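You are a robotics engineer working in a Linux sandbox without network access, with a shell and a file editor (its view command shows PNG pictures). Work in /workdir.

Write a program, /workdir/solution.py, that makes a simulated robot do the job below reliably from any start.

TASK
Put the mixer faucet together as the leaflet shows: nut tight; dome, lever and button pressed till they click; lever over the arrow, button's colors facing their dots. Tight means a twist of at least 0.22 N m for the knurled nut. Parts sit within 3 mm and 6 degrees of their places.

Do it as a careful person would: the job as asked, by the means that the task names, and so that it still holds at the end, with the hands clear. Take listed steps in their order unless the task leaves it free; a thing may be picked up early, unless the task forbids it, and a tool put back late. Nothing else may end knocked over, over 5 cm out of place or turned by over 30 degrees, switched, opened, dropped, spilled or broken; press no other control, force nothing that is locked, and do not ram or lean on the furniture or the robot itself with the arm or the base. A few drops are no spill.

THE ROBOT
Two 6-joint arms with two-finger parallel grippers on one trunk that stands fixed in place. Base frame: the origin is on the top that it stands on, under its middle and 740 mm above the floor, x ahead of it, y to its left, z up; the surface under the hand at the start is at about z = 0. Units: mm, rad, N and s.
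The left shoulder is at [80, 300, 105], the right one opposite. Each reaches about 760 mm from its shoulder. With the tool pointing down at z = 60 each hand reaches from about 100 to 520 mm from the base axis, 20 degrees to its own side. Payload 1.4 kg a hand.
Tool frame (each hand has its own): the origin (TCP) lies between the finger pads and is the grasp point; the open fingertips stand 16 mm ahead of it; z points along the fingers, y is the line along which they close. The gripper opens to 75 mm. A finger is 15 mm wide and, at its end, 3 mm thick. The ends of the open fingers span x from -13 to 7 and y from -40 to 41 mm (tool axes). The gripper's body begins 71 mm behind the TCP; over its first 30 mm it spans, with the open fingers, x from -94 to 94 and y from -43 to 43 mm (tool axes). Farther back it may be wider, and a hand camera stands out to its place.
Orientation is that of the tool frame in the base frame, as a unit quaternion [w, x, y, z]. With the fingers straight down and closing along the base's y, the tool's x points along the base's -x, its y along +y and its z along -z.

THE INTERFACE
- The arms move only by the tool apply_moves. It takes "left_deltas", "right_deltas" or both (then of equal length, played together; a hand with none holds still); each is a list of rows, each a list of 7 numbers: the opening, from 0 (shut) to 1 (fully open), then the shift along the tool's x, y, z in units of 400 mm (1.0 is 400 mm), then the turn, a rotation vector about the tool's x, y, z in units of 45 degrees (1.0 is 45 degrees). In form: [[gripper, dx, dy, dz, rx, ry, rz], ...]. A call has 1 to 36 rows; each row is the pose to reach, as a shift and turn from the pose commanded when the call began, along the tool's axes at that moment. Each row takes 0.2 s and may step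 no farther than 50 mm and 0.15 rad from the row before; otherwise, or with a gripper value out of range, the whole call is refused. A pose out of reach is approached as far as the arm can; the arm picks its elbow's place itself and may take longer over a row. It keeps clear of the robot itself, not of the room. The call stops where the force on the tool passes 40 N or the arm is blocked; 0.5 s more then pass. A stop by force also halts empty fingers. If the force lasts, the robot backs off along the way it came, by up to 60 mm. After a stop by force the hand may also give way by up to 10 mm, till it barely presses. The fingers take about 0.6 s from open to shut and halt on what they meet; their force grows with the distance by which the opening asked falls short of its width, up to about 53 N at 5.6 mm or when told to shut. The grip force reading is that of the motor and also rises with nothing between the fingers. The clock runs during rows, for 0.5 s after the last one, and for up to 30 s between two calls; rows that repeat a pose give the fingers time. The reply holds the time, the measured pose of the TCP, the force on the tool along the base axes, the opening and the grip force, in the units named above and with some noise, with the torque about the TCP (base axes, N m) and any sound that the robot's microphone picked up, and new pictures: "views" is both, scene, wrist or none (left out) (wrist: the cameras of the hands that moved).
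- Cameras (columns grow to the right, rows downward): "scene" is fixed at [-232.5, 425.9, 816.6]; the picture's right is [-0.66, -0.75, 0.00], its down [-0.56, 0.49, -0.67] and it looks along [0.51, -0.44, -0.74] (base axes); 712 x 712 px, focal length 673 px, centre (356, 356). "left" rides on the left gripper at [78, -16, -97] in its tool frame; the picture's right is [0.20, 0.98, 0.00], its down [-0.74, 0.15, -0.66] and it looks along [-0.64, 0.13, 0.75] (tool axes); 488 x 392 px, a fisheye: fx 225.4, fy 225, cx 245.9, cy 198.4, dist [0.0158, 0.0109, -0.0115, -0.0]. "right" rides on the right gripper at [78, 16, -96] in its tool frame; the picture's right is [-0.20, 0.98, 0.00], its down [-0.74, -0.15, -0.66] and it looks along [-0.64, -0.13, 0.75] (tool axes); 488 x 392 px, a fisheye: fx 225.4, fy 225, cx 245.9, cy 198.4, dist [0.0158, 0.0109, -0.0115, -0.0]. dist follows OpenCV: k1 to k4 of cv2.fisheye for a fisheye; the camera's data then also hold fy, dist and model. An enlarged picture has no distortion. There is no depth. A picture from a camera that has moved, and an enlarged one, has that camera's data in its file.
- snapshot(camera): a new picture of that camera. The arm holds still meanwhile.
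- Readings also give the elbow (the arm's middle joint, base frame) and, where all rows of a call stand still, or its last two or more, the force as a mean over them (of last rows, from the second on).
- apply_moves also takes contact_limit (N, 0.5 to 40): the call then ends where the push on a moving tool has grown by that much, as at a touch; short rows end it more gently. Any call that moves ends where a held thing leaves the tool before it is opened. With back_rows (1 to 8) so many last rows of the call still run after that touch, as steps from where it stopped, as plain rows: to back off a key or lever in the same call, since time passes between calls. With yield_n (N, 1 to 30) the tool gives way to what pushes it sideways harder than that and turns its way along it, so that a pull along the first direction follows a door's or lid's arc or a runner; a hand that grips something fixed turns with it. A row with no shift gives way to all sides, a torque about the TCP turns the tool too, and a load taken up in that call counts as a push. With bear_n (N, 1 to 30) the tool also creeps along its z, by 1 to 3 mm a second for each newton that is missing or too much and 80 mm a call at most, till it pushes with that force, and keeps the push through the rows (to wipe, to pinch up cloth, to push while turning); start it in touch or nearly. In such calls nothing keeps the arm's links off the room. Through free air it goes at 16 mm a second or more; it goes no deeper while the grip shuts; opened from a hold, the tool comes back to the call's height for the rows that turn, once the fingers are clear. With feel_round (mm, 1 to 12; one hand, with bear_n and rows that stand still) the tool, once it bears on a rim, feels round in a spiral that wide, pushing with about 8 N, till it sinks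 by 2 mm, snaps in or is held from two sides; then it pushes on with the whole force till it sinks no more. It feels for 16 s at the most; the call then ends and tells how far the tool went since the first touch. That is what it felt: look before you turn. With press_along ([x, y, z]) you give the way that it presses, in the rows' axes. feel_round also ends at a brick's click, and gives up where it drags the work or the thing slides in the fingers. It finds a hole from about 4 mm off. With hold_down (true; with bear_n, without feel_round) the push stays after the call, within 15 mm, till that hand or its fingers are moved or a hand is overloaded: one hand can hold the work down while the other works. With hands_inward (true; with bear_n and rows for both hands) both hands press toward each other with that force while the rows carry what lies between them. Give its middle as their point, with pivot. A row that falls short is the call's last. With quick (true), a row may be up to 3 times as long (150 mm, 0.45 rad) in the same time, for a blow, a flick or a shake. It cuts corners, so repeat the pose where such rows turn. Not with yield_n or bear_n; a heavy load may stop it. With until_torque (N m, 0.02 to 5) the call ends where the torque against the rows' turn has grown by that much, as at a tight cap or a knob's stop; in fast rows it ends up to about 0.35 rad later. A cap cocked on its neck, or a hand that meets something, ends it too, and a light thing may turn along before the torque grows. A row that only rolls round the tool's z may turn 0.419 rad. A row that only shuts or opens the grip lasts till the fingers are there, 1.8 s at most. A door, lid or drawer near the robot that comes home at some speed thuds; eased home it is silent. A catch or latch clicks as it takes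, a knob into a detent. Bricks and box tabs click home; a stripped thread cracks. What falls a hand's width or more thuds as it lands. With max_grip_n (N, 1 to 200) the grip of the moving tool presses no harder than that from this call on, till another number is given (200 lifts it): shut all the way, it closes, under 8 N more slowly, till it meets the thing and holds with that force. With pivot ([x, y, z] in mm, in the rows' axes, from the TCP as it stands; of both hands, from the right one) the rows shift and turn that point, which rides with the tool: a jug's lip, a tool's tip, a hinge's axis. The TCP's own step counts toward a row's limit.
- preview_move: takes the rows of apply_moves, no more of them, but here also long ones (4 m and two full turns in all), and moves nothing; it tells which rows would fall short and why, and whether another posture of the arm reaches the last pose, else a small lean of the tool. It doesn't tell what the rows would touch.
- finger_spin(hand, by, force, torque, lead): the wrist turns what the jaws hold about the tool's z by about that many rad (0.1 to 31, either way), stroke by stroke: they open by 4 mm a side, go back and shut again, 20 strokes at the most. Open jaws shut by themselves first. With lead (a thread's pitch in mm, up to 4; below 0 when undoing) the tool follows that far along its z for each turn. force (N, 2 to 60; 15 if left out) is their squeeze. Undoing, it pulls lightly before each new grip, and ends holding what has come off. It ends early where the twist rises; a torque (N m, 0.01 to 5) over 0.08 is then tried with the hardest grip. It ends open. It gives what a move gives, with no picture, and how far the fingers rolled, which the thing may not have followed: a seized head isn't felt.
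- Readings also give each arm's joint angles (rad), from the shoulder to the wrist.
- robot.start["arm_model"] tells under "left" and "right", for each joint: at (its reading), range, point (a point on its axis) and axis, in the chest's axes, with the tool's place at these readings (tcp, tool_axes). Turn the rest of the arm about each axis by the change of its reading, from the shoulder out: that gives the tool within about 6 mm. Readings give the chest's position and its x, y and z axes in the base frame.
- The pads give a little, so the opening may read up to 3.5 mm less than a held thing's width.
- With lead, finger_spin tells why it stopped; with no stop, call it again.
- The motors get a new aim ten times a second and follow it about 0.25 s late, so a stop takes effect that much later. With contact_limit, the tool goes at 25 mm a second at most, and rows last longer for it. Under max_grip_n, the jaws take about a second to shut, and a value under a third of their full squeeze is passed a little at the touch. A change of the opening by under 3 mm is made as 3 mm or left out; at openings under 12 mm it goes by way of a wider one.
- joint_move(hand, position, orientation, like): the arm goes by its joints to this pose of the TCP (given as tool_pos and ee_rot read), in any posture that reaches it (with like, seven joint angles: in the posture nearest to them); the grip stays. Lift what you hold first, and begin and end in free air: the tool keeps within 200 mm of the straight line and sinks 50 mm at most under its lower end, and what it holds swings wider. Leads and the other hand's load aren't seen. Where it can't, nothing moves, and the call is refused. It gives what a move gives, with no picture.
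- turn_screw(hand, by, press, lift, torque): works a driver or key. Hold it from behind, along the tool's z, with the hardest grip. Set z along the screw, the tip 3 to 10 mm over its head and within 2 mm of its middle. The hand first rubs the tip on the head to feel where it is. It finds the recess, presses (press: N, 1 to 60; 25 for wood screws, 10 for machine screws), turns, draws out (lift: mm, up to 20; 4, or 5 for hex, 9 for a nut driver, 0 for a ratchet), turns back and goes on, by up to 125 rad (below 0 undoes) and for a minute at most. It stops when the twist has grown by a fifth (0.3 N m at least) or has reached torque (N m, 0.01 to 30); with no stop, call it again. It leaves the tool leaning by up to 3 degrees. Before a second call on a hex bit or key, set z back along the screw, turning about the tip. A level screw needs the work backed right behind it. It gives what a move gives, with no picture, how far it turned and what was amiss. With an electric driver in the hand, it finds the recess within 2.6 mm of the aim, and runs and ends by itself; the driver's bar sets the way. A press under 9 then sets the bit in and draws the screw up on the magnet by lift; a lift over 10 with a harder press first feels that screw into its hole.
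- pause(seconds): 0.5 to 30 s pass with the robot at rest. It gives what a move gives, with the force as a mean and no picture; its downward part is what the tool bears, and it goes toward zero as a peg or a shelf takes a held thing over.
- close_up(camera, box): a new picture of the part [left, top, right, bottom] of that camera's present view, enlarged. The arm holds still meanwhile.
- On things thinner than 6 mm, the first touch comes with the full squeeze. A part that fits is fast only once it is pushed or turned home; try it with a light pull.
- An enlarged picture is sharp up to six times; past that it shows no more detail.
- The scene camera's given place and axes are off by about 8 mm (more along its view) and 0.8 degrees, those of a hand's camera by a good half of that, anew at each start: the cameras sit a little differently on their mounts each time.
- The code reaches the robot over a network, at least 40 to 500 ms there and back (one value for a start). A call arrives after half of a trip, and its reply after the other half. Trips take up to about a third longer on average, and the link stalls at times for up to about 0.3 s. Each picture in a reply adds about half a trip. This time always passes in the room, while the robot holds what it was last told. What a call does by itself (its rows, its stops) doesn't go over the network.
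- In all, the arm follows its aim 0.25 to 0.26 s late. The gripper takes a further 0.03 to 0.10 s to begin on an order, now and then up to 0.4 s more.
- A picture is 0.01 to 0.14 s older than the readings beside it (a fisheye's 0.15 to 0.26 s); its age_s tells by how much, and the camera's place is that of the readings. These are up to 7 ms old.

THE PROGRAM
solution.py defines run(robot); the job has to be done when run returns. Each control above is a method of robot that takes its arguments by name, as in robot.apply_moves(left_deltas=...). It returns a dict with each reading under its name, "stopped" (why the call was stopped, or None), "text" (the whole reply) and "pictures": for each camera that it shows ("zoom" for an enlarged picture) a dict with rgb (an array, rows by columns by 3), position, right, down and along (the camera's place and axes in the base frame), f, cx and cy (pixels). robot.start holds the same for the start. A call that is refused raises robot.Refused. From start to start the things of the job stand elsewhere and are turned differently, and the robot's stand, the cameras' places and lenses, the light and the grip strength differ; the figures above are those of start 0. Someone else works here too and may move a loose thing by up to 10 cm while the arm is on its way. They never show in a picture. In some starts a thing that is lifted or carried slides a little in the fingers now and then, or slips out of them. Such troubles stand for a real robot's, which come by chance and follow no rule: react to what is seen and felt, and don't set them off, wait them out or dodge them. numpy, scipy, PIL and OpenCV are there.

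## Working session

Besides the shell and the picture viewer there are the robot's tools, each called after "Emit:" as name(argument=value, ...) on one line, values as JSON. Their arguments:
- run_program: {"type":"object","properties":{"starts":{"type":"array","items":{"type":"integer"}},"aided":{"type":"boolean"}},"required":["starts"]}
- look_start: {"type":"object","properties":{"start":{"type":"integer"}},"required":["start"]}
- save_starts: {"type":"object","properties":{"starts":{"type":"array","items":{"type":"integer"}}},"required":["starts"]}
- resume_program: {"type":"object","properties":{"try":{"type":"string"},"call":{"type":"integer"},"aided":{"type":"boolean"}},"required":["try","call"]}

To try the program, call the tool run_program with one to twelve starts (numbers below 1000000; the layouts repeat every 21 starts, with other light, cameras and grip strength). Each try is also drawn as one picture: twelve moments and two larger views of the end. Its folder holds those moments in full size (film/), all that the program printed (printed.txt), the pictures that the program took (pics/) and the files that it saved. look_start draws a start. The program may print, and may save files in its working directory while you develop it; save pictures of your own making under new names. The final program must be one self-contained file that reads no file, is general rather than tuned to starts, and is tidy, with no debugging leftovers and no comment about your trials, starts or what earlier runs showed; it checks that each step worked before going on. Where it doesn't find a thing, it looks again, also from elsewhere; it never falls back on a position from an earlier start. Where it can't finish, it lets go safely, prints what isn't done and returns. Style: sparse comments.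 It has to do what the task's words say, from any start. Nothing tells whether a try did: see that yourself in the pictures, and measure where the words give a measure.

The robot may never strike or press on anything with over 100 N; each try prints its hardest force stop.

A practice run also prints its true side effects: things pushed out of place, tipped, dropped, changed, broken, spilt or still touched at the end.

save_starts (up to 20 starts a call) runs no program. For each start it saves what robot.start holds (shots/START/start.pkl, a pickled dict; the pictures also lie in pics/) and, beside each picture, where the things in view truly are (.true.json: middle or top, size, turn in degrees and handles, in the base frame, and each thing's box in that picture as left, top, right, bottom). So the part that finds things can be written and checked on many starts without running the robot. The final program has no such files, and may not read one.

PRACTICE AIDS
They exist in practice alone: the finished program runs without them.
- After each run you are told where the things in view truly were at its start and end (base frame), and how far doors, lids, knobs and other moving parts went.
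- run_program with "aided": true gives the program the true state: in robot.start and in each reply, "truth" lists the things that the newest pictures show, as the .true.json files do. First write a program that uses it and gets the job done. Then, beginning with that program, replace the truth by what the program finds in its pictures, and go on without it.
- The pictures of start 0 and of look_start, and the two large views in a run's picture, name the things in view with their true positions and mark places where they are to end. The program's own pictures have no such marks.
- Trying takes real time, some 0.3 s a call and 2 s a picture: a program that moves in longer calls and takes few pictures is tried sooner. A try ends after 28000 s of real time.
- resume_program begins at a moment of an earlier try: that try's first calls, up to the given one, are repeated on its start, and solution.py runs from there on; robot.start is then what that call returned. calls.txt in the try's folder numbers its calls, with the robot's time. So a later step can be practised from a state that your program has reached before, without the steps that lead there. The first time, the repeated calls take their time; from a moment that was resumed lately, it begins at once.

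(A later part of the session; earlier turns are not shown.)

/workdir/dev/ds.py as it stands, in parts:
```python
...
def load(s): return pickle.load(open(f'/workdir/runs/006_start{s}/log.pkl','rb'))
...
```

```bash
cd /workdir; cat src/e_cell.py src/f_job.py
```

```text
# ---------------------------------------------------------------- planning

LIFT, MARGIN, SPARE = 70.0, 22.0, 15.0


def grasps(part):
    """Tool poses in the part's frame, and what speaks against each."""
    rank, azimuth, lean = np.reshape(np.meshgrid(range(len(part.grips)), rad(range(0, 360, 10)), rad(range(-34, 80, 7))), (3, -1))
    corner = shift(8 * lean - 6.5 * np.sign(lean), 0, np.take(part.grips, rank.astype(int)))
    poses = turn(0, 0, azimuth) @ corner @ leaning(0, lean) @ shift(-6 * np.sign(lean), 0, -16)
    balls = hand(part.width + 4, 0)
    free = (part.shape.distance(at(poses, balls[:, :3]), balls[:, 3] + 5) - balls[:, 3]).min(1) > 0.5
    return poses[free], (0.6 * rank + ((lean - rad(20)) / rad(25)) ** 2)[free]


class Cell:
    """What stands where, and how the arms get round it."""

    def __init__(self, arms):
        self.arms, self.parts, self.trays = arms, kit(), []
        self.block = Thing("block", BLOCK, np.eye(4))
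        self.ground = 130.0
        self.dice = np.random.default_rng(0)

    def other(self, arm):
        return self.arms[arm is self.arms[0]]

    def things(self, skip=None):
        held = [arm.load for arm in self.arms]
        return [self.block] + self.trays + [p for p in self.parts if p.pose is not None and p not in held and p is not skip]

    def floor(self, points):
        inside = [(abs(at(inv(tray.pose), points) - tray.shape.middle) < tray.shape.half)[..., :2].all(-1) for tray in self.trays]
        return FLOOR * np.any(inside + [np.zeros(points.shape[:-1], bool)], axis=0)

    def distances(self, arm, points, radii, skip=None):
        """Least distances of sets of balls to the leaflet's zone, the robot and each thing."""
        other = self.other(arm)
        frames = other.frames(other.motors)
        solids = [(LEAFLET_ZONE, np.eye(4)), (MAST, arm.stand), (PLINTH, shift(*arm.base)), (PLINTH, shift(*other.base)),
                  (UPPER_ARM, frames[1]), (FOREARM, frames[2]), (HAND, frames[-1])]
        solids += [(thing.shape, thing.pose) for thing in self.things(skip)]
        return np.stack([shape.gap(T, points, radii) for shape, T in solids], -1)

    def gaps(self, arm, motors, opening, skip=None):
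        """As distances, for the arm and its load; then to its own upper arm and to the table."""
        frames, balls = arm.frames(motors), hand(opening, arm.side)
        if arm.load:
            balls = np.r_[balls, np.pad(at(arm.hold, arm.load.shape.skin), ((0, 0), (0, 1)))]
        points, radii = at(frames[-1], balls[:, :3]), balls[:, 3]
        links_ = np.concatenate([at(frames[2], np.linspace([0, 0, 30], [245, 0, 60], 5)), frames[4][..., None, :3, 3]], -2)
        rest = self.distances(arm, np.concatenate([points, links_], -2), np.r_[radii, [42] * 6], skip)
        height = points[..., 2] - radii - self.ground + np.interp(balls[:, 2], [-30, 16], [0, 12])
        return np.concatenate([rest, vector(UPPER_ARM.gap(frames[1], points, radii), height.min(-1))], -1)

    def effort(self, arm, part, poses, grips, rises):
        """What speaks against each grasp on the part in each pose, with the hand coming from above; inf if it cannot."""
        tools = poses[:, None] @ grips
        floor = np.minimum(at(poses, part.shape.skin)[..., 2].min(-1), FLOOR + 1)
        tips = at(tools, np.array(list(itertools.product((-6, 6), (-part.width / 2, part.width / 2), [16]))))
        motors = arm.motors_for(raised(tools[:, :, None], rises))
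        slack = room(motors).min(-1)
        ok = (slack > 0.06) & (tips[..., 2].min(-1) > floor[:, None] - 1)
        cost = np.full(ok.shape, np.inf)
        if ok.any():
            balls = hand(part.width + SPARE, arm.side)
            own = part.shape.gap(poses[ok.nonzero()[0], None], at(arm.tool_at(motors[ok]), balls[:, :3]), balls[:, 3])
            gaps = np.c_[self.gaps(arm, motors[ok], part.width + SPARE, part).min(1), own.min(1)]
            risk = 3 * np.exp(-np.maximum(gaps[:, 1:], 0) / 3).sum(1) + np.maximum(10 - gaps[:, 0], 0) / 12
            cost[ok] = np.where(gaps[:, 1:].min(1) > 0.5, risk + 1.5 * np.exp((0.06 - slack[ok]) / 0.1), np.inf)
        return cost

    def free_spots(self, part):
        """Poses in which the part could be set down."""
        grid = np.stack(np.meshgrid(np.arange(-170, 70, 15), np.arange(-420, 421, 15), [0]), -1).reshape(-1, 3)
        grid = grid[self.distances(self.arms[0], grid[:, None] + 9 * UP, np.array([40]), part).min(-1) > 5]
        wishes = np.array([part.pose[:3, 3], [-125, 0, 0], [-40, 140, 0], [-40, -140, 0]])
        spots = grid[np.unique(norm(grid[:, None] - wishes, axis=-1).argmin(0))]
        yaws = rad(range(0, 360, 20 if part.keyed else 360))
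        poses = part.resting(*spots.T[:2, :, None], yaws, self.floor(spots)[:, None], turn(0, rad(part.slopes[0]), 0)).reshape(-1, 4, 4)
        return poses[self.distances(self.arms[0], at(poses, part.shape.skin), np.zeros(1), part).min(-1) > 12]

    def plan(self, part, targets, penalties, above):
        """Gives the arm and grasp that move the part, and its next pose: one of the targets, or a stop on the way."""
        grips, dislike = grasps(part)
        rises, heights = np.array([0, 12, 35, LIFT]), np.array([0, 15, above / 2, above])
        plans, picks, places = [], [], []
        for arm in self.arms:
            pick = self.effort(arm, part, part.pose[None], grips, rises)[0] + dislike
            if not part.keyed:
                pick = self.best_of_a_kind(grips, pick)
            usable = np.isfinite(pick).nonzero()[0]
            total = self.effort(arm, part, targets, grips[usable], heights) + penalties[:, None] + pick[usable]
            picks.append(pick)
            if total.size:
                k, g = np.unravel_index(total.argmin(), total.shape)
                plans.append((total[k, g], arm, grips[usable[g]], targets[k]))
        if min([p[0] for p in plans] + [np.inf]) > 7:
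            stops = self.free_spots(part)
            for arm in self.arms:
                some = np.flatnonzero((dislike < 1.2) & (part.keyed or abs(grips[:, 1, 1] - 1) < 1e-6))
                place = (self.effort(arm, part, targets, grips[some], heights) + penalties[:, None]).min(0) + dislike[some]
                best = np.argsort(place)[:16]
                places.append((self.effort(arm, part, stops, grips[some[best]], rises) + place[best]).min(1))
            for arm, pick in zip(self.arms, picks):
                best = np.argsort(pick)[:24]
                total = self.effort(arm, part, stops, grips[best], rises) + pick[best] + np.minimum(*places)[:, None]
                k, g = np.unravel_index(total.argmin(), total.shape)
                plans.append((total[k, g] + 1, arm, grips[best[g]], stops[k]))
        cost, *plan = min(plans, key=lambda p: p[0])
        if not np.isfinite(cost):
            raise Trouble(f"no hand can get hold of the {part.name}")
        self.cost = cost
        return plan

    @staticmethod
    def best_of_a_kind(grips, cost):
        """Of grasps that differ only by a turn about the part's axis, keeps the cheapest."""
        order = np.argsort(cost)
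        kept = np.full(len(cost), np.inf)
        first = order[np.unique(grips[order, 2].round(3), axis=0, return_index=True)[1]]
        kept[first] = cost[first]
        return kept

    def viewpoint(self, arm, point, distance, elevation, radius, skip=None):
        """What speaks against the best place for looking at a point, and its joint angles."""
        azimuth, lean, roll, up, across, far = self.dice.uniform([-2.6, -0.6, -0.5, 0.42, -0.3, 0.95], [2.6, 1.2, 0.5, 0.62, 0.3, 1.4], (2500, 6)).T
        cameras = leaning(arm.azimuth(point) + azimuth, lean) @ turn(roll, 0, 0) @ arm.mount
        ways = (cameras[:, :3, :3] @ unit(vector(across, -up, 1))[..., None])[..., 0]
        cameras[:, :3, 3] = point - ways * (distance * far)[:, None]
        motors = arm.motors_for(cameras @ inv(arm.mount))
        cost = 4 * abs(np.arcsin(-ways[:, 2]) - elevation) + 4 * (far - 1) + 0.25 * norm(motors - arm.motors, axis=1) + abs(across)
        best = np.argsort(np.where(room(motors) > 0.1, cost, np.inf))[:250]
        best = best[room(motors[best]) > 0.1]
        if not len(best):
            return np.inf, None
        along = np.linspace(0.1, 0.8, 15)
        rays = cameras[best, None, :3, 3] + ways[best, None] * (distance * far[best, None] * along)[..., None]
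        sight = np.minimum(self.distances(arm, rays, radius * along, skip)[:, 1:].min(1),
                           UPPER_ARM.gap(arm.frames(motors[best])[1], rays, radius * along))
        cost = cost[best] + np.maximum(-sight, 0) / radius * 4 + np.where(self.gaps(arm, motors[best], arm.opening).min(1) > MARGIN, 0, np.inf)
        return cost.min(), motors[best[cost.argmin()]]

    def route(self, arm, goal):
        """Joint angles to pass on the way to the goal."""
        opening = max(arm.opening, arm.width)
        ends = np.array([arm.motors, goal])
        end_gaps, end_points = self.gaps(arm, ends, opening), arm.tool_at(ends)[:, :3, 3]

        def clear(a, b):
            motors = np.linspace(a, b, int(norm((b - a) * [40, 40, 30, 20, 20, 10])) + 3)
            away = norm(arm.tool_at(motors)[:, None, :3, 3] - end_points, axis=-1)
            need = np.minimum((end_gaps - 3 + 0.1 * away[..., None]).min(1), MARGIN)
            return (self.gaps(arm, motors, opening) >= need).all()

        if clear(*ends):
            return [goal]
        share, spread = self.dice.uniform(-0.15, 1.15, (2, 900, 1)).clip(0, 1)
        vias = ends[0] + share * (goal - ends[0]) + spread * (self.dice.normal(size=(900, 6)) * 0.4 + [0, -0.4, -0.1, 0, 0, 0])
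        vias = vias[room(vias) > 0.1]
        vias = vias[self.gaps(arm, vias, opening).min(1) > MARGIN + 5]
        vias = vias[np.argsort(norm((vias[:, None] - ends) * [2, 2, 2, 1, 1, 0.5], axis=-1).sum(1))][:150]
        early, late = [], []
        for via in vias:
            leaves, arrives = clear(ends[0], via), clear(via, goal)
            if leaves and arrives:
                return [via, goal]
            early += [via] * int(leaves)
            late += [via] * int(arrives)
        for a, b in itertools.product(early[:12], late[:12]):
            if clear(a, b):
                return [a, b, goal]
        raise Trouble(f"the {arm.name} arm finds no way")


# ---------------------------------------------------------------- the job

class Job:
    def __init__(self, robot):
        self.robot = robot
        self.arms = [Arm(robot, "left"), Arm(robot, "right")]
        self.cell = Cell(self.arms)
        self.parts = self.cell.parts
        self.granite, self.done = None, []

    # ---- getting about

    def travel(self, arm, goal):
        """Moves an arm to joint angles, with the other one out of the way."""
        other = self.cell.other(arm)
        if not other.load and abs(other.motors - self.parking(other)).max() > 0.1:
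            self.move(other, self.parking(other))
        self.move(arm, goal)

    def move(self, arm, goal):
        aims = [arm.aim]
        for stop in self.cell.route(arm, goal):
            aims += arm.swing(aims[-1], stop) + [stop]
        arm.go(aims[1:] + [goal])

    @staticmethod
    def parking(arm):
        return arm.motors_for(arm.stand @ shift(250, 440 * arm.side, 240) @ leaning(0.6 * arm.side, rad(25)))

    def look_at(self, point, radius, distance, elevation, arms=None, skip=None):
        options = [(*self.cell.viewpoint(arm, point, distance, elevation, radius, skip), arm) for arm in arms or self.arms]
        cost, motors, arm = min(options, key=lambda option: option[0])
        if not np.isfinite(cost):
            raise Trouble("no camera gets a view")
        self.travel(arm, motors)
        return arm.look(point + radius * np.r_[np.eye(3), -np.eye(3)])

    # ---- finding things

    def calibrate(self):
        picture = self.robot.start["pictures"]["scene"]
        block = level(spot_block(View(picture, camera_pose(picture))))
        for arm in self.arms:
            arm.stand = inv(block)
        shots = []
        for arm in self.arms:
            for motors in self.postures(arm):
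                self.travel(arm, motors)
                view = arm.look(SLAB_CORNERS, 20)
                T = spot_block(view)
                if T is not None:
                    shots.append((arm, view, fit([view], BLOCK, T, [0.3] * 3 + [40] * 3, (6, 4, 3, 2, 1.5, 1, 1))[0]))
        self.granite = Granite([view for _, view, _ in shots], [T for *_, T in shots])
        shots = [(arm, view, self.granite.track(view, T)) for arm, view, T in shots]
        for arm in self.arms:
            own = [(view, T) for owner, view, T in shots if owner is arm and T is not None]
            if len(own) < 6:
                raise Trouble(f"the {arm.name} camera does not see the block well enough")
            print(f"{arm.name} arm calibrated to {arm.calibrate(*zip(*own)):.1f} mm")

    def postures(self, arm):
        """Unlike postures in which the camera sees the block."""
        x, y, z, azimuth, lean, roll = self.cell.dice.uniform([-170, -80, 170, -1.9, -0.6, -0.5], [30, 240, 280, 1.9, 0.8, 0.5], (8000, 6)).T
        tools = shift(x, arm.side * y, z) @ leaning(arm.azimuth([0, 0]) + azimuth, lean) @ turn(roll, 0, 0)
        motors, eyes = arm.motors_for(tools), at(tools, arm.mount[:3, 3])
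        uv = arm.fisheye(at(inv(tools @ arm.mount), MARKS))
        motors = motors[(room(motors) > 0.08) & ((uv > [90, 35]) & (uv < [400, 150])).all((1, 2))
                        & (eyes[:, 2] > 0.6 * norm(eyes, axis=1)) & (eyes[:, 0] < -20)]
        gaps = self.cell.gaps(arm, motors, arm.opening)
        motors = motors[np.delete(gaps, [4, 5, 6], 1).min(1) > MARGIN]
        chosen = [motors[norm(motors - motors.mean(0), axis=1).argmin()]]
        while len(chosen) < 11:
            chosen.append(motors[norm((motors[:, None] - chosen) * [2, 2, 2, 2, 1.5, 1], axis=-1).min(1).argmax()])
        return chosen[:1] + sorted(chosen[1:], key=lambda q: q[5])


    # ---- handling

    def sharpen(self, part, views, guess, doubt):
        """The part's pose near the guess, and how well the views bear it out."""
        screens = [thing for thing in self.cell.things(part) if norm(thing.middle() - guess[:3, 3]) < 200]
        T, score = refine(views, part.shape, guess, doubt, screens=screens)
        if part.shape is BUTTON:
            return colour_turn(views, T), score
        return T if part.keyed else T @ turn(0, 0, -heading(inv(guess) @ T)), score

    def targets(self, part):
        """The poses in which a part may go on, what speaks against each, and the height from which it comes."""
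        yaws = rad(range(-90, 91, 15) if part.shape is SPOUT else [0] if part.keyed else range(0, 360, 15))
        top = max(thing.points()[:, 2].max() for thing in [self.cell.block] + self.done if thing.shape is not SPOUT)
        lowest = part.seat + part.drop
        return shift(0, 0, lowest) @ turn(0, 0, yaws), (yaws != 0) * (1 + abs(yaws) / 2) * part.keyed, top + 18 - lowest

    def pick(self, arm, part, grasp):
        arm.opening = part.width + SPARE
        self.travel(arm, arm.motors_for(raised(part.pose @ grasp, LIFT)))
        view = arm.look(part.points(), 12)
        T, score = self.sharpen(part, [view], part.pose, [0.03, 0.03, 0.1, 4, 4, 2])
        note("pre", part, view, T, score)
        part.pose = T
        miss = arm.follow(T @ grasp, point=[0, 0, 12])
        arm.grip(0)
        print("  grasp miss", miss, "width", arm.width, arm.force)
        arm.load, arm.hold = part, inv(arm.tool) @ T
        arm.rise(LIFT)

    def check_hold(self, arm, extra=np.zeros((0, 3))):
        part = arm.load
        guess = arm.tool @ arm.hold
        view = arm.look(np.r_[at(guess, part.shape.skin), extra], 8)
        T, score = self.sharpen(part, [view], guess, [0.06, 0.06, 0.06, 2.5, 2.5, 2.5])
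        note("hand", part, view, T, score)
        print("   moved in hand", (inv(guess) @ T)[:3, 3], np.degrees(rotvec(inv(guess) @ T)))
        arm.hold = inv(arm.tool) @ T
        return view

    def release(self, arm, height):
        part = arm.load
        part.pose = arm.tool @ arm.hold
        arm.load = None
        arm.grip(arm.width + 12)
        arm.rise(height)
        return part
```

```bash
cd /workdir/dev; cat harness.py x1.py x2.py p1.py build.py
```

```text
"""dev only: checkpoints, truth, pictures"""
import pickle, glob, os, time, sys, io
import sol
from sol import *
np.set_printoptions(precision=2,suppress=True,linewidth=190)
ST=int(os.getcwd().split('start')[-1].split('_')[0]) if 'start' in os.getcwd() else -1
class Proxy:
    def __init__(s,robot): s.r=robot; s.start=robot.start; s.Refused=robot.Refused; s.n=0; s.t=robot.start['time_s']; s.t0=time.time(); s.truth=robot.start.get('truth'); s.pics=0; s.wait=0
    def __getattr__(s,k):
        f=getattr(s.r,k)
        def g(**kw):
            t=time.time(); r=f(**kw); s.wait+=time.time()-t; s.n+=1; s.t=r.get('time_s',s.t); s.last=r
            if r.get('pictures'): s.pics+=1
            if r.get('truth'): s.truth=r['truth']
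            if k=='apply_moves':
                ex=[l for l in r['text'].split('\n') if not l.startswith(('time_s','left_','right_','chest')) and 'joints allow' not in l]
                if ex: print('   [%d]'%s.n,' | '.join(ex)[:300])
            return r
        return g
class P(pickle.Pickler):
    def persistent_id(s,o):
        if isinstance(o,Proxy): return 'robot'
        if isinstance(o,Shape):
            for k,v in vars(sol).items():
                if v is o: return k
            for i,v in enumerate(TRAYS):
                if v is o: return 'TRAYS%d'%i
def unp(path,robot):
    class U(pickle.Unpickler):
        def persistent_load(s,k): return robot if k=='robot' else TRAYS[int(k[5:])] if k.startswith('TRAYS') else getattr(sol,k)
    return U(open(path,'rb')).load()
def save(job,label=''):
    r=job.robot; print(f'== CKPT call {r.n} t={r.t} real={time.time()-r.t0:.0f} wait={r.wait:.0f} pics={r.pics} {label}')
    P(open(f'ck_{r.t:.1f}.pkl','wb')).dump((r.n,job))
def restore(robot):
    if robot.t==0: return None
    f=sorted(glob.glob(f'/workdir/runs/*_start{ST}/ck_{robot.t:.1f}.pkl'))[-1]; robot.n,job=unp(f,robot); print('restored',f)
    for p,q in zip(job.parts,kit()):
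        for k,v in vars(q).items():
            if k!='pose' and (k not in STATE or not hasattr(p,k)): setattr(p,k,v)
    return job
STATE=()
NAMES={'foot ring':'foot ring','lower glide ring':'glide ring','upper glide ring':'glide ring','spout':'swivel spout','cartridge':'valve cartridge','nut':'knurled nut','dome':'dome cover','lever':'faucet lever','button':'hot and cold button'}
def all_truth(st):
    import json
    T={}
    for s in range(st%21,42,21):
        for f in glob.glob(f'/workdir/shots/{s}/pics/*.true.json'):
            for t in json.load(open(f))['things']: T[(t['name'],tuple(t['centre']))]=t
        if T: break
    return list(T.values())
def seed(cell,truth):
    b=np.array([t for t in truth if t['name']=='faucet block'][0]['centre'])*[1,1,0]; used=[]
    for p in cell.parts:
        c=[t for t in truth if t['name']==NAMES[p.name] and t not in used]
        if not c: print('no truth',p.name); continue
        t=c[0]; used.append(t); R=turn(0,0,rad(t['yaw']+90))@turn(0,-rad(t['tilt']),0)
        p.pose=shift(*(t['centre']-b))@R@shift(*-p.shape.middle)
    cell.trays=[Thing('tray',TRAYS[int(t['size'][2]<50)],shift(*(t['centre']-b)[:2],0)@turn(0,0,rad(t['yaw']+90))) for t in truth if t['name']=='parts tray' and t['size'][0]>200]
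    cell.ground=FLOOR
def pp(T): return f"{T[:3,3]} yaw {np.degrees(heading(T)):.1f} tilt {np.degrees(tilt(T)):.1f}"
def draw(v,items,z=2):
    im=cv2.resize(v.rgb,None,fx=z,fy=z,interpolation=cv2.INTER_CUBIC)
    for shape,T in items:
        for u in v.pixel(at(T,shape.edges(at(inv(T),v.eye))[0])):
            if abs(u).max()<3000: cv2.circle(im,tuple(np.round((u+.5)*z-.5).astype(int).tolist()),2,(0,255,0),-1)
    return im
def pack(v): return dict(rgb=v.rgb,f=v.f,cx=v.centre[0]+.5,cy=v.centre[1]+.5,camera=v.camera,free=v.free>0)
def unpack(d):
    v=View(d,d['camera']); v.free=d['free'].astype(np.float32); return v
class Fake:
    def __init__(s,st): s.start=pickle.load(open(f'/workdir/shots/{st}/start.pkl','rb'))
def offline(st):
    job=Job(Fake(st)); T=all_truth(st); seed(job.cell,T); b=[t for t in T if t['name']=='faucet block'][0]['centre']
    for a in job.arms: a.stand=shift(-b[0],-b[1],0); a.motors=a.aim=job.parking(a)
    return job
def note(label,part,view,T,score):
    n=len(glob.glob('v_*.jpg')); print(f'  {label} #{n} {part.name}: {pp(T)} score {score:.2f}')
    cv2.imwrite(f'v_{n:03}_{label}.jpg',draw(view,[(part.shape,T)])[...,::-1]); pickle.dump((label,part.name,pack(view),T,score),open(f'v_{n:03}.pkl','wb'))
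sol.note=note
from harness import *
def insert(job,arm,part,target,above):
    job.travel(arm,arm.motors_for(raised(target,above)@inv(arm.hold)))
    v=job.check_hold(arm,np.array([[-45,-40,33],[-45,40,33]])); B=job.granite.track(v); print('  block',None if B is None else (B[:3,3],np.degrees(rotvec(B)),at(B,[0,0,121])))
    goal=lambda z: raised(target,z-target[2,3])@inv(arm.hold); pt=arm.hold[:3,3]
    n=job.robot.n; m=arm.follow(goal(part.entry+3),0.6,10,pt); print('  settle',m,job.robot.n-n,'calls',pp(arm.tool@arm.hold),np.degrees(arm.lead))
    save(job,'at entry '+part.name)
    zs=list(np.arange(part.entry-2,target[2,3],-8))+[target[2,3]]
    for z in zs:
        s=arm.step(goal(z)); print('   z',z,s,pp(arm.tool@arm.hold),arm.force)
    if not part.drop:
        for f in (5,10,15):
            s=arm.step(goal(z),f); print('   f',f,s,pp(arm.tool@arm.hold),arm.force)
        arm.step(goal(z))
    job.release(arm,raised(target,above)[2,3]-(arm.tool@arm.hold)[2,3])
    part.pose=raised(target,-part.drop)
    v=job.look_at(part.middle(),45,190,rad(35),[arm],part)
    T,sc=job.sharpen(part,[v],part.pose,[.03,.03,.05,1,1,4]); note('seat',part,v,T,sc); part.pose=T; job.done.append(part)
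def run(robot):
    robot=Proxy(robot); job=restore(robot)
    if not job:
        job=Job(robot); job.calibrate(); seed(job.cell,all_truth(ST)); save(job,'calibrated')
    for part in job.parts[len(job.done):5]:
        tg,pen,above=job.targets(part)
        arm,g,T=job.cell.plan(part,tg,pen,above); print(part.name,arm.name,job.cell.cost,pp(T))
        job.pick(arm,part,g); insert(job,arm,part,T,above); save(job,'done '+part.name)
from harness import *
def run(robot):
    robot=Proxy(robot); a=Arm(robot,'right'); T0=shift(300,-60,230)@leaning(.8,rad(28)); Q=lambda T:joints(-1,T)
    P=lambda: links(-1,a.motors)[-1]
    q0=Q(T0); a.play(a.swing(a.aim,q0)+[q0]*2); mode=ST
    def rep(tag,T): print(tag,P()[:3,3]-T[:3,3],np.degrees(rotvec(P()@inv(T))),a.reply['time_s'])
    def line(tag,d,n,rows=1,**kw):
        a.play([Q(raised(T0,20))]*2); a.play([q0]*2); T=T0; rep(tag+' start',T)
        for k in range(n):
            a.play([Q(shift(*np.array(d)*(i+1)/rows)@T) for i in range(rows)],**kw); T=shift(*d)@T; rep(tag,T)
    if ST==0:
        for k in range(8): a.play([Q(raised(T0,20))]*2); a.play([q0]*2); rep('repeat',T0)
        line('0.1',[0,0,-.1],10); line('0.4',[0,0,-.4],12); line('0.9',[0,0,-.9],12)
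    if ST==21:
        line('2',[0,0,-2],12); line('2 slow',[0,0,-2],12,contact_limit=20); line('2 rows5',[0,0,-2],12,5); line('2 rows12',[0,0,-2],8,12)
    if ST==42:
        line('x .3',[.3,0,0],24); line('x 1.5',[1.5,0,0],14); line('y 6 rows 8',[0,-6,0],8,8)
from harness import *
for st in map(int,sys.argv[1:]):
    job=offline(st); c=job.cell; top=121; print('start',st)
    for p in job.parts:
        if p.pose is None: continue
        yaws=rad(np.arange(-90,91,15) if p.name=='spout' else [0] if p.keyed else np.arange(0,360,15))
        tg=shift(0,0,p.seat+p.drop)@turn(0,0,yaws); pen=(abs(yaws)>.01)*(1+abs(yaws)/2)*p.keyed
        o=''
        for k in range(3):
            t=time.time()
            try: arm,g,T=c.plan(p,tg,pen,top+15-p.seat-p.drop)
            except Trouble as e: o+=str(e); break
            lean=np.degrees(np.arcsin(-g[2,0])); az=lambda M:np.degrees(np.arctan2(-M[0,1],M[1,1]))
            o+=f" | {arm.name[0]} cost {c.cost:.1f} lean {lean:.0f} h {at(g,[0,0,16])[2]:.0f} az {az(p.pose@g):.0f}->{az(T@g):.0f} at {T[:3,3].round()} yaw {np.degrees(heading(T)):.0f} ({time.time()-t:.1f}s)"
            p.pose=T
            if T[2,3]>30: break
        print(f'  {p.name:17}',o); p.pose=shift(0,0,p.seat); top=max(top,p.seat+2*p.shape.half[2]) if p.name!='spout' else top
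import glob
open('/workdir/dev/sol.py','w').write(''.join(open(f).read() for f in sorted(glob.glob('/workdir/src/[a-z]_*.py'))).rstrip()+'\n')
```

```bash
cd /workdir; ls runs runs/011* shots/0 shots/0/pics pics; cat runs/011*/printed.txt | head -150; cat mont.py; python3 -c "
import json
print(json.dumps(json.load(open('/workdir/shots/0/pics/000_scene.true.json')))[:3500])"
```

```text
pics:
d4a.png
d4b.png
d9a.png
d9b.png
m.png
m2.png
sheet0.png
sheet12.png
sheet16.png
sheet4.png
sheet8.png

runs:
002_start0
003_start9
004_start0
004_start18
005_start4
006_start4
006_start9
007_start0
007_start4
007_start9
008_start0
009_start0
010_start0
011_start0
012_start0
012_start4
012_start9
013_start0
013_start21
013_start42

runs/011_start0:
calls.txt
ck_137.2.pkl
ck_153.1.pkl
ck_191.8.pkl
ck_213.7.pkl
ck_249.2.pkl
ck_269.8.pkl
ck_304.0.pkl
ck_313.4.pkl
ck_343.3.pkl
ck_358.7.pkl
ck_97.5.pkl
film
film.png
pics
printed.txt
solution.py
v_000.pkl
v_000_pre.jpg
v_001.pkl
v_001_hand.jpg
v_002.pkl
v_002_seat.jpg
v_003.pkl
v_003_pre.jpg
v_004.pkl
v_004_hand.jpg
v_005.pkl
v_005_seat.jpg
v_006.pkl
v_006_pre.jpg
v_007.pkl
v_007_hand.jpg
v_008.pkl
v_008_seat.jpg
v_009.pkl
v_009_pre.jpg
v_010.pkl
v_010_hand.jpg
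v_011.pkl
v_011_seat.jpg
v_012.pkl
v_012_pre.jpg
v_013.pkl
v_013_hand.jpg
v_014.pkl
v_014_seat.jpg

shots/0:
pics
start.pkl

shots/0/pics:
000_left.json
000_left.png
000_left.true.json
000_right.json
000_right.png
000_right.true.json
000_scene.json
000_scene.png
000_scene.true.json
   [1] right joints allow a turn about the tool's z of: [2.269, -2.094]
   [2] left joints allow a turn about the tool's z of: [2.269, -2.094]
   [4] left joints allow a turn about the tool's z of: [0.175, -4.363]
   [6] left joints allow a turn about the tool's z of: [0.349, -3.84]
   [8] left joints allow a turn about the tool's z of: [0.524, -3.84]
   [10] left joints allow a turn about the tool's z of: [1.745, -2.269]
   [12] left joints allow a turn about the tool's z of: [2.094, -2.269]
   [14] left joints allow a turn about the tool's z of: [3.142, -1.047]
   [16] left joints allow a turn about the tool's z of: [3.491, -0.698]
   [18] left joints allow a turn about the tool's z of: [3.84, -0.524]
   [20] left joints allow a turn about the tool's z of: [1.047, -0.524]
   [22] left joints allow a turn about the tool's z of: [4.363, 0.0]
   [24] left joints allow a turn about the tool's z of: [2.094, -2.269]
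   [25] right joints allow a turn about the tool's z of: [2.094, -2.094]
   [27] right joints allow a turn about the tool's z of: [3.84, -0.524]
   [29] right joints allow a turn about the tool's z of: [3.665, -0.524]
   [31] right joints allow a turn about the tool's z of: [0.873, -0.698]
   [33] right joints allow a turn about the tool's z of: [2.269, -2.269]
   [35] right joints allow a turn about the tool's z of: [1.745, -2.618]
   [37] right joints allow a turn about the tool's z of: [1.047, -2.967]
   [39] right joints allow a turn about the tool's z of: [0.873, -3.491]
   [41] right joints allow a turn about the tool's z of: [0.873, -2.793]
   [43] right joints allow a turn about the tool's z of: [0.349, -3.84]
   [45] right joints allow a turn about the tool's z of: [0.175, -4.014]
left arm calibrated to 0.4 mm
right arm calibrated to 0.4 mm
== CKPT call 46 t=97.5 real=103 wait=87 pics=22 calibrated
foot ring right 1.0515674174877678 [ 0.  0. 53.] yaw -15.0 tilt 0.0
   [47] right joints allow a turn about the tool's z of: [1.92, -2.094]
  pre #0 foot ring: [-36.42 230.94   3.34] yaw -8.0 tilt 0.2 score 0.80
   [49] right joints allow a turn about the tool's z of: [1.92, -2.094]
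   [50] right joints allow a turn about the tool's z of: [1.92, -2.094]
   [51] right joints allow a turn about the tool's z of: [1.92, -2.094]
   [52] right joints allow a turn about the tool's z of: [1.92, -2.094]
   [53] right joints allow a turn about the tool's z of: [1.92, -2.094]
   [54] right joints allow a turn about the tool's z of: [1.92, -2.094]
   [55] right joints allow a turn about the tool's z of: [1.92, -2.094]
   [56] right joints allow a turn about the tool's z of: [1.92, -2.094]
  grasp miss [-0.52  0.82  0.52] width 56.6 [-0.4  0.   1.3]
   [57] right joints allow a turn about the tool's z of: [1.92, -2.094]
   [58] right joints allow a turn about the tool's z of: [2.269, -1.92]
  hand #1 foot ring: [ -1.93  -0.12 135.18] yaw -15.1 tilt 1.5 score 0.78
   moved in hand [-0.38  0.02  0.02] [-0.31  0.18  0.  ]
  block (array([ 0.94, -0.04, -0.24]), array([ 0.11,  0.03, -0.14]), array([  1.02,  -0.26, 120.76]))
   [60] right joints allow a turn about the tool's z of: [2.269, -1.92]
   [61] right joints allow a turn about the tool's z of: [2.269, -1.92]
  settle [-0.24  0.34  0.61] 2 calls [  0.24  -0.34 123.39] yaw -15.0 tilt 0.3 [-0.16 -0.83  0.43 -0.8  -0.28 -0.31]
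== CKPT call 61 t=137.2 real=147 wait=127 pics=24 at entry foot ring
   [62] right joints allow a turn about the tool's z of: [2.269, -1.92]
   z 119.0 None [ -0.29  -0.78 119.53] yaw -15.0 tilt 0.2 [0.9 0.9 1.6]
   [63] right joints allow a turn about the tool's z of: [2.269, -1.92]
   z 111.0 None [ -0.01  -1.22 110.81] yaw -15.0 tilt 0.1 [ 1.1  0.8 -0.7]
   [64] right joints allow a turn about the tool's z of: [2.269, -1.92]
   z 103.0 None [  0.06  -1.04 103.19] yaw -15.0 tilt 0.3 [0.4 0.5 0.2]
   [65] right joints allow a turn about the tool's z of: [2.269, -1.92]
   z 95.0 None [-0.46 -0.85 96.27] yaw -15.0 tilt 0.4 [-0.3  0.5 -0.8]
   [66] right joints allow a turn about the tool's z of: [2.269, -1.92]
   z 87.0 None [-0.01 -0.81 90.37] yaw -15.1 tilt 0.5 [-0.2  0.6  1. ]
   [67] right joints allow a turn about the tool's z of: [2.269, -1.92]
   z 79.0 None [-1.22 -0.35 82.84] yaw -14.8 tilt 0.6 [0.8 0.9 0.5]
   [68] right joints allow a turn about the tool's z of: [2.269, -1.92]
   z 71.0 None [-0.58 -0.47 77.95] yaw -14.9 tilt 0.8 [0.2 1.  1.1]
   [69] right joints allow a turn about the tool's z of: [2.269, -1.92]
   z 63.0 None [-0.9  -0.36 69.18] yaw -14.9 tilt 0.7 [-0.1  0.4  1.2]
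   [70] right joints allow a turn about the tool's z of: [2.269, -1.92]
   z 55.0 None [-0.59 -0.5  61.95] yaw -14.9 tilt 0.6 [-0.7 -0.5  1. ]
   [71] right joints allow a turn about the tool's z of: [2.269, -1.92]
   z 53.0 None [-0.57 -0.53 59.96] yaw -14.9 tilt 0.6 [ 0.1 -0.3  0.7]
   [72] right joints allow a turn about the tool's z of: [2.269, -1.92]
   [73] right joints allow a turn about the tool's z of: [2.269, -1.92]
   [74] right joints allow a turn about the tool's z of: [2.269, -2.094]
  seat #2 foot ring: [-0.37  0.71 34.  ] yaw -15.0 tilt 0.5 score 0.66
== CKPT call 75 t=153.1 real=175 wait=153 pics=25 done foot ring
lower glide ring left 5.860830049099643 [-35. 135.   0.] yaw 0.0 tilt 0.0
   [76] right joints allow a turn about the tool's z of: [2.269, -2.094]
   [77] left joints allow a turn about the tool's z of: [0.873, -3.491]
  pre #3 lower glide ring: [-39.85 408.4   14.07] yaw -4.0 tilt 0.4 score 0.84
   [79] left joints allow a turn about the tool's z of: [0.873, -3.491]
   [80] left joints allow a turn about the tool's z of: [0.873, -3.491]
   [81] left joints allow a turn about the tool's z of: [0.873, -3.491]
   [82] left joints allow a turn about the tool's z of: [0.873, -3.491]
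   [83] left joints allow a turn about the tool's z of: [0.873, -3.491]
   [84] left joints allow a turn about the tool's z of: [0.873, -3.491]
  grasp miss [-0.03  0.11 -0.67] width 49.0 [ 1.1 -0.4  2.2]
   [85] left joints allow a turn about the tool's z of: [0.873, -3.491]
   [86] left joints allow a turn about the tool's z of: [2.443, -1.92]
  hand #4 lower glide ring: [-34.42 135.25  83.49] yaw -0.2 tilt 1.5 score 0.61
   moved in hand [-0.89 -0.09  0.38] [ 0.52  1.05 -0.01]
  block (array([-0.58,  0.72, -0.63]), array([ 0.08, -0.05, -0.01]), array([ -0.69,   0.55, 120.37]))
   [88] left joints allow a turn about the tool's z of: [2.443, -1.92]
   [89] left joints allow a turn about the tool's z of: [2.443, -1.92]
   [90] left joints allow a turn about the tool's z of: [2.443, -1.92]
   [91] left joints allow a turn about the tool's z of: [2.443, -1.92]
   [92] left joints allow a turn about the tool's z of: [2.443, -1.92]
   [93] left joints allow a turn about the tool's z of: [2.443, -1.92]
   [94] left joints allow a turn about the tool's z of: [2.443, -1.92]
  settle [ 0.46  0.2  -0.22] 7 calls [-35.46 134.8  124.22] yaw -0.0 tilt 0.2 [ 0.   -0.3  -0.57  0.26  0.49 -0.43]
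== CKPT call 94 t=191.8 real=233 wait=203 pics=27 at entry lower glide ring
   [95] left joints allow a turn about the tool's z of: [2.443, -1.92]
   z 119.0 None [-33.3  134.26 124.87] yaw -0.0 tilt 0.6 [-1.3  0.1  0.5]
   [96] left joints allow a turn about the tool's z of: [2.443, -1.92]
   z 111.0 None [-33.79 134.5  116.35] yaw -0.0 tilt 0.5 [ 0.2 -0.4  0.5]
   [97] left joints allow a turn about the tool's z of: [2.443, -1.92]
   z 103.0 None [-33.64 134.8  109.15] yaw -0.1 tilt 0.5 [-0.7  0.5 -0.2]
   [98] left joints allow a turn about the tool's z of: [2.443, -1.92]
   z 95.0 None [-33.56 134.54 101.98] yaw -0.1 tilt 0.7 [ 0.1 -1.7  0.4]
   [99] left joints allow a turn about the tool's z of: [2.443, -1.92]
   z 87.0 None [-33.39 134.6   95.1 ] yaw -0.1 tilt 0.9 [-0.1 -1.2  0.3]
   [100] left joints allow a turn about the tool's z of: [2.443, -1.92]
   z 79.0 None [-32.82 133.87  88.43] yaw -0.3 tilt 1.0 [ 0.  -0.4  1.1]
   [101] left joints allow a turn about the tool's z of: [2.443, -1.92]
   z 71.0 None [-32.49 133.73  80.63] yaw -0.2 tilt 0.8 [ 0.5 -0.7  1.5]
   [102] left joints allow a turn about the tool's z of: [2.443, -1.92]
   z 63.0 None [-33.22 134.22  71.96] yaw -0.2 tilt 0.9 [-0.8 -0.6  1.3]
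   [103] left joints allow a turn about the tool's z of: [2.443, -1.92]
   z 55.0 None [-31.87 132.92  63.8 ] yaw -0.2 tilt 0.9 [-0.1  0.3  1.2]
   [104] left joints allow a turn about the tool's z of: [2.443, -1.92]
   z 47.0 None [-31.55 133.49  55.87] yaw -0.2 tilt 1.1 [-1.  -0.2  1.5]
   [105] left joints allow a turn about the tool's z of: [2.443, -1.92]
   z 39.0 None [-32.13 133.1   47.01] yaw -0.3 tilt 1.0 [0.  0.3 1.6]
   [106] left joints allow a turn about the tool's z of: [2.443, -1.92]
   z 31.0 None [-32.04 133.01  38.57] yaw -0.2 tilt 1.0 [ 0.1 -0.2  1.4]
   [107] left joints allow a turn about the tool's z of: [2.443, -1.92]
   z 23.0 None [-31.77 133.01  30.14] yaw -0.2 tilt 0.9 [0.3 0.6 1.7]
   [108] left joints allow a turn about the tool's z of: [2.443, -1.92]
   z 15.0 None [-31.77 132.99  21.43] yaw -0.2 tilt 1.0 [-0.2  0.5  1.3]
   [109] left joints allow a turn about the tool's z of: [2.443, -1.92]
   z 7.0 None [-31.58 132.95  13.92] yaw -0.2 tilt 1.1 [ 0.  -0.3  1.9]
   [110] left joints allow a turn about the tool's z of: [2.443, -1.92]
   z 0.0 None [-31.53 132.62   6.69] yaw -0.3 tilt 0.9 [-1.   0.3  1.3]
   [111] left joints allow a turn about the tool's z of: [2.443, -1.92]
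   [112] left joints allow a turn about the tool's z of: [2.443, -1.92]
   [113] left joints allow a turn about the tool's z of: [2.094, -2.269]
  seat #5 lower glide ring: [-34.52 133.78   2.94] yaw 0.0 tilt 1.5 score 0.52
== CKPT call 114 t=213.7 real=264 wait=233 pics=28 done lower glide ring
spout left 2.2783017256203073 [ 0.   0.  45.5] yaw -30.0 tilt 0.0
   [115] left joints allow a turn about the tool's z of: [0.698, -3.491]
  pre #6 spout: [ 33.87 270.47   3.82] yaw -94.0 tilt 0.3 score 0.78
   [117] left joints allow a turn about the tool's z of: [0.698, -3.491]
   [118] left joints allow a turn about the tool's z of: [0.698, -3.491]
   [119] left joints allow a turn about the tool's z of: [0.698, -3.491]
   [120] left joints allow a turn about the tool's z of: [0.698, -3.491]
   [121] left joints allow a turn about the tool's z of: [0.698, -3.491]
   [122] left joints allow a turn about the tool's z of: [0.698, -3.491]
  grasp miss [ 1.43 -0.05  0.69] width 52.3 [-0.2 -0.3  4.4]
   [123] left joints allow a turn about the tool's z of: [0.698, -3.491]
   [124] left joints allow a turn about the tool's z of: [2.967, -1.222]
  hand #7 spout: [ -4.8    3.82 133.31] yaw -30.0 tilt 2.5 score 0.76
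   moved in hand [-1.47 -1.99  1.29] [-1.94 -0.1   0.27]
  block (array([0.08, 0.01, 0.04]), array([ 0.06, -0.09,  0.02]), array([ -0.1 ,  -0.12, 121.04]))
import sys
from PIL import Image
def mont(files,out,cols=3,size=None):
    ims=[Image.open(f).convert('RGB') if isinstance(f,str) else Image.fromarray(f) for f in files]
    if size: ims=[i.resize((size,int(i.height*size/i.width)),Image.LANCZOS) for i in ims]
    w=max(i.width for i in ims); h=max(i.height for i in ims)
    M=Image.new('RGB',(w*min(cols,len(ims)),h*((len(ims)+cols-1)//cols)))
    for k,i in enumerate(ims): M.paste(i,((k%cols)*w,(k//cols)*h))
    M.save(out)
if __name__=='__main__':
    mont(sys.argv[4:],sys.argv[1],int(sys.argv[2]),int(sys.argv[3]) or None)
{"time_s": 0.0, "things": [{"name": "foot ring", "centre": [277.0, 218.0, 10.0], "size": [56.0, 56.0, 11.0], "yaw": -98.0, "tilt": 0, "foot_top_z": [4.0, 15.0], "box": [231, 439, 252, 471]}, {"name": "glide ring", "centre": [275.0, 394.0, 15.0], "size": [50.0, 50.0, 4.0], "yaw": -94.0, "tilt": 0, "foot_top_z": [13.0, 17.0], "box": [97, 512, 139, 550]}, {"name": "glide ring", "centre": [269.0, 307.0, 15.0], "size": [50.0, 50.0, 4.0], "yaw": -94.0, "tilt": 0, "foot_top_z": [13.0, 17.0], "box": [159, 478, 198, 513]}, {"name": "swivel spout", "centre": [354.0, 316.0, 57.0], "size": [51.0, 170.0, 106.0], "yaw": 176.0, "tilt": 0, "foot_top_z": [4.0, 110.0], "box": [62, 429, 176, 469]}, {"name": "valve cartridge", "centre": [352.0, -236.0, 42.0], "size": [35.0, 39.0, 76.0], "yaw": -66.0, "tilt": 0, "foot_top_z": [4.0, 80.0], "box": [408, 255, 432, 296]}, {"name": "knurled nut", "centre": [370.0, -310.0, 18.0], "size": [52.0, 52.0, 27.0], "yaw": -92.0, "tilt": 0, "foot_top_z": [4.0, 31.0], "box": [426, 249, 457, 277]}, {"name": "dome cover", "centre": [367.0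, -398.0, 13.0], "size": [52.0, 52.0, 18.0], "yaw": -92.0, "tilt": 0, "foot_top_z": [4.0, 22.0], "box": [460, 234, 489, 257]}, {"name": "faucet lever", "centre": [253.0, -414.0, 11.0], "size": [34.0, 109.0, 30.0], "yaw": 70.0, "tilt": 11, "foot_top_z": [-15.0, 36.0], "box": [509, 253, 550, 293]}, {"name": "hot and cold button", "centre": [299.0, -345.0, 11.0], "size": [15.0, 15.0, 13.0], "yaw": -63.0, "tilt": 0, "foot_top_z": [4.0, 17.0], "box": [478, 270, 488, 281]}, {"name": "parts tray", "centre": [311.0, 304.0, 37.0], "size": [270.0, 170.0, 74.0], "yaw": -94.0, "tilt": 0, "foot_top_z": [0.0, 74.0], "box": [49, 392, 280, 580]}, {"name": "parts tray", "centre": [328.0, -309.0, 11.0], "size": [270.0, 170.0, 23.0], "yaw": -92.0, "tilt": 0, "foot_top_z": [0.0, 23.0], "box": [371, 224, 542, 340]}, {"name": "faucet block", "centre": [315.0, -13.0, 61.0], "size": [170.0, 130.0, 121.0], "yaw": -90.0, "tilt": 0, "foot_top_z": [0.0, 121.0], "box": [270, 302, 403, 415]}, {"name": "leaflet", "centre": [572.0, -23.0, 133.0], "size": [420.0, 193.0, 265.0], "yaw": -80.0, "tilt": 0, "foot_top_z": [0.0, 265.0], "box": [93, 89, 364, 357]}]}
```

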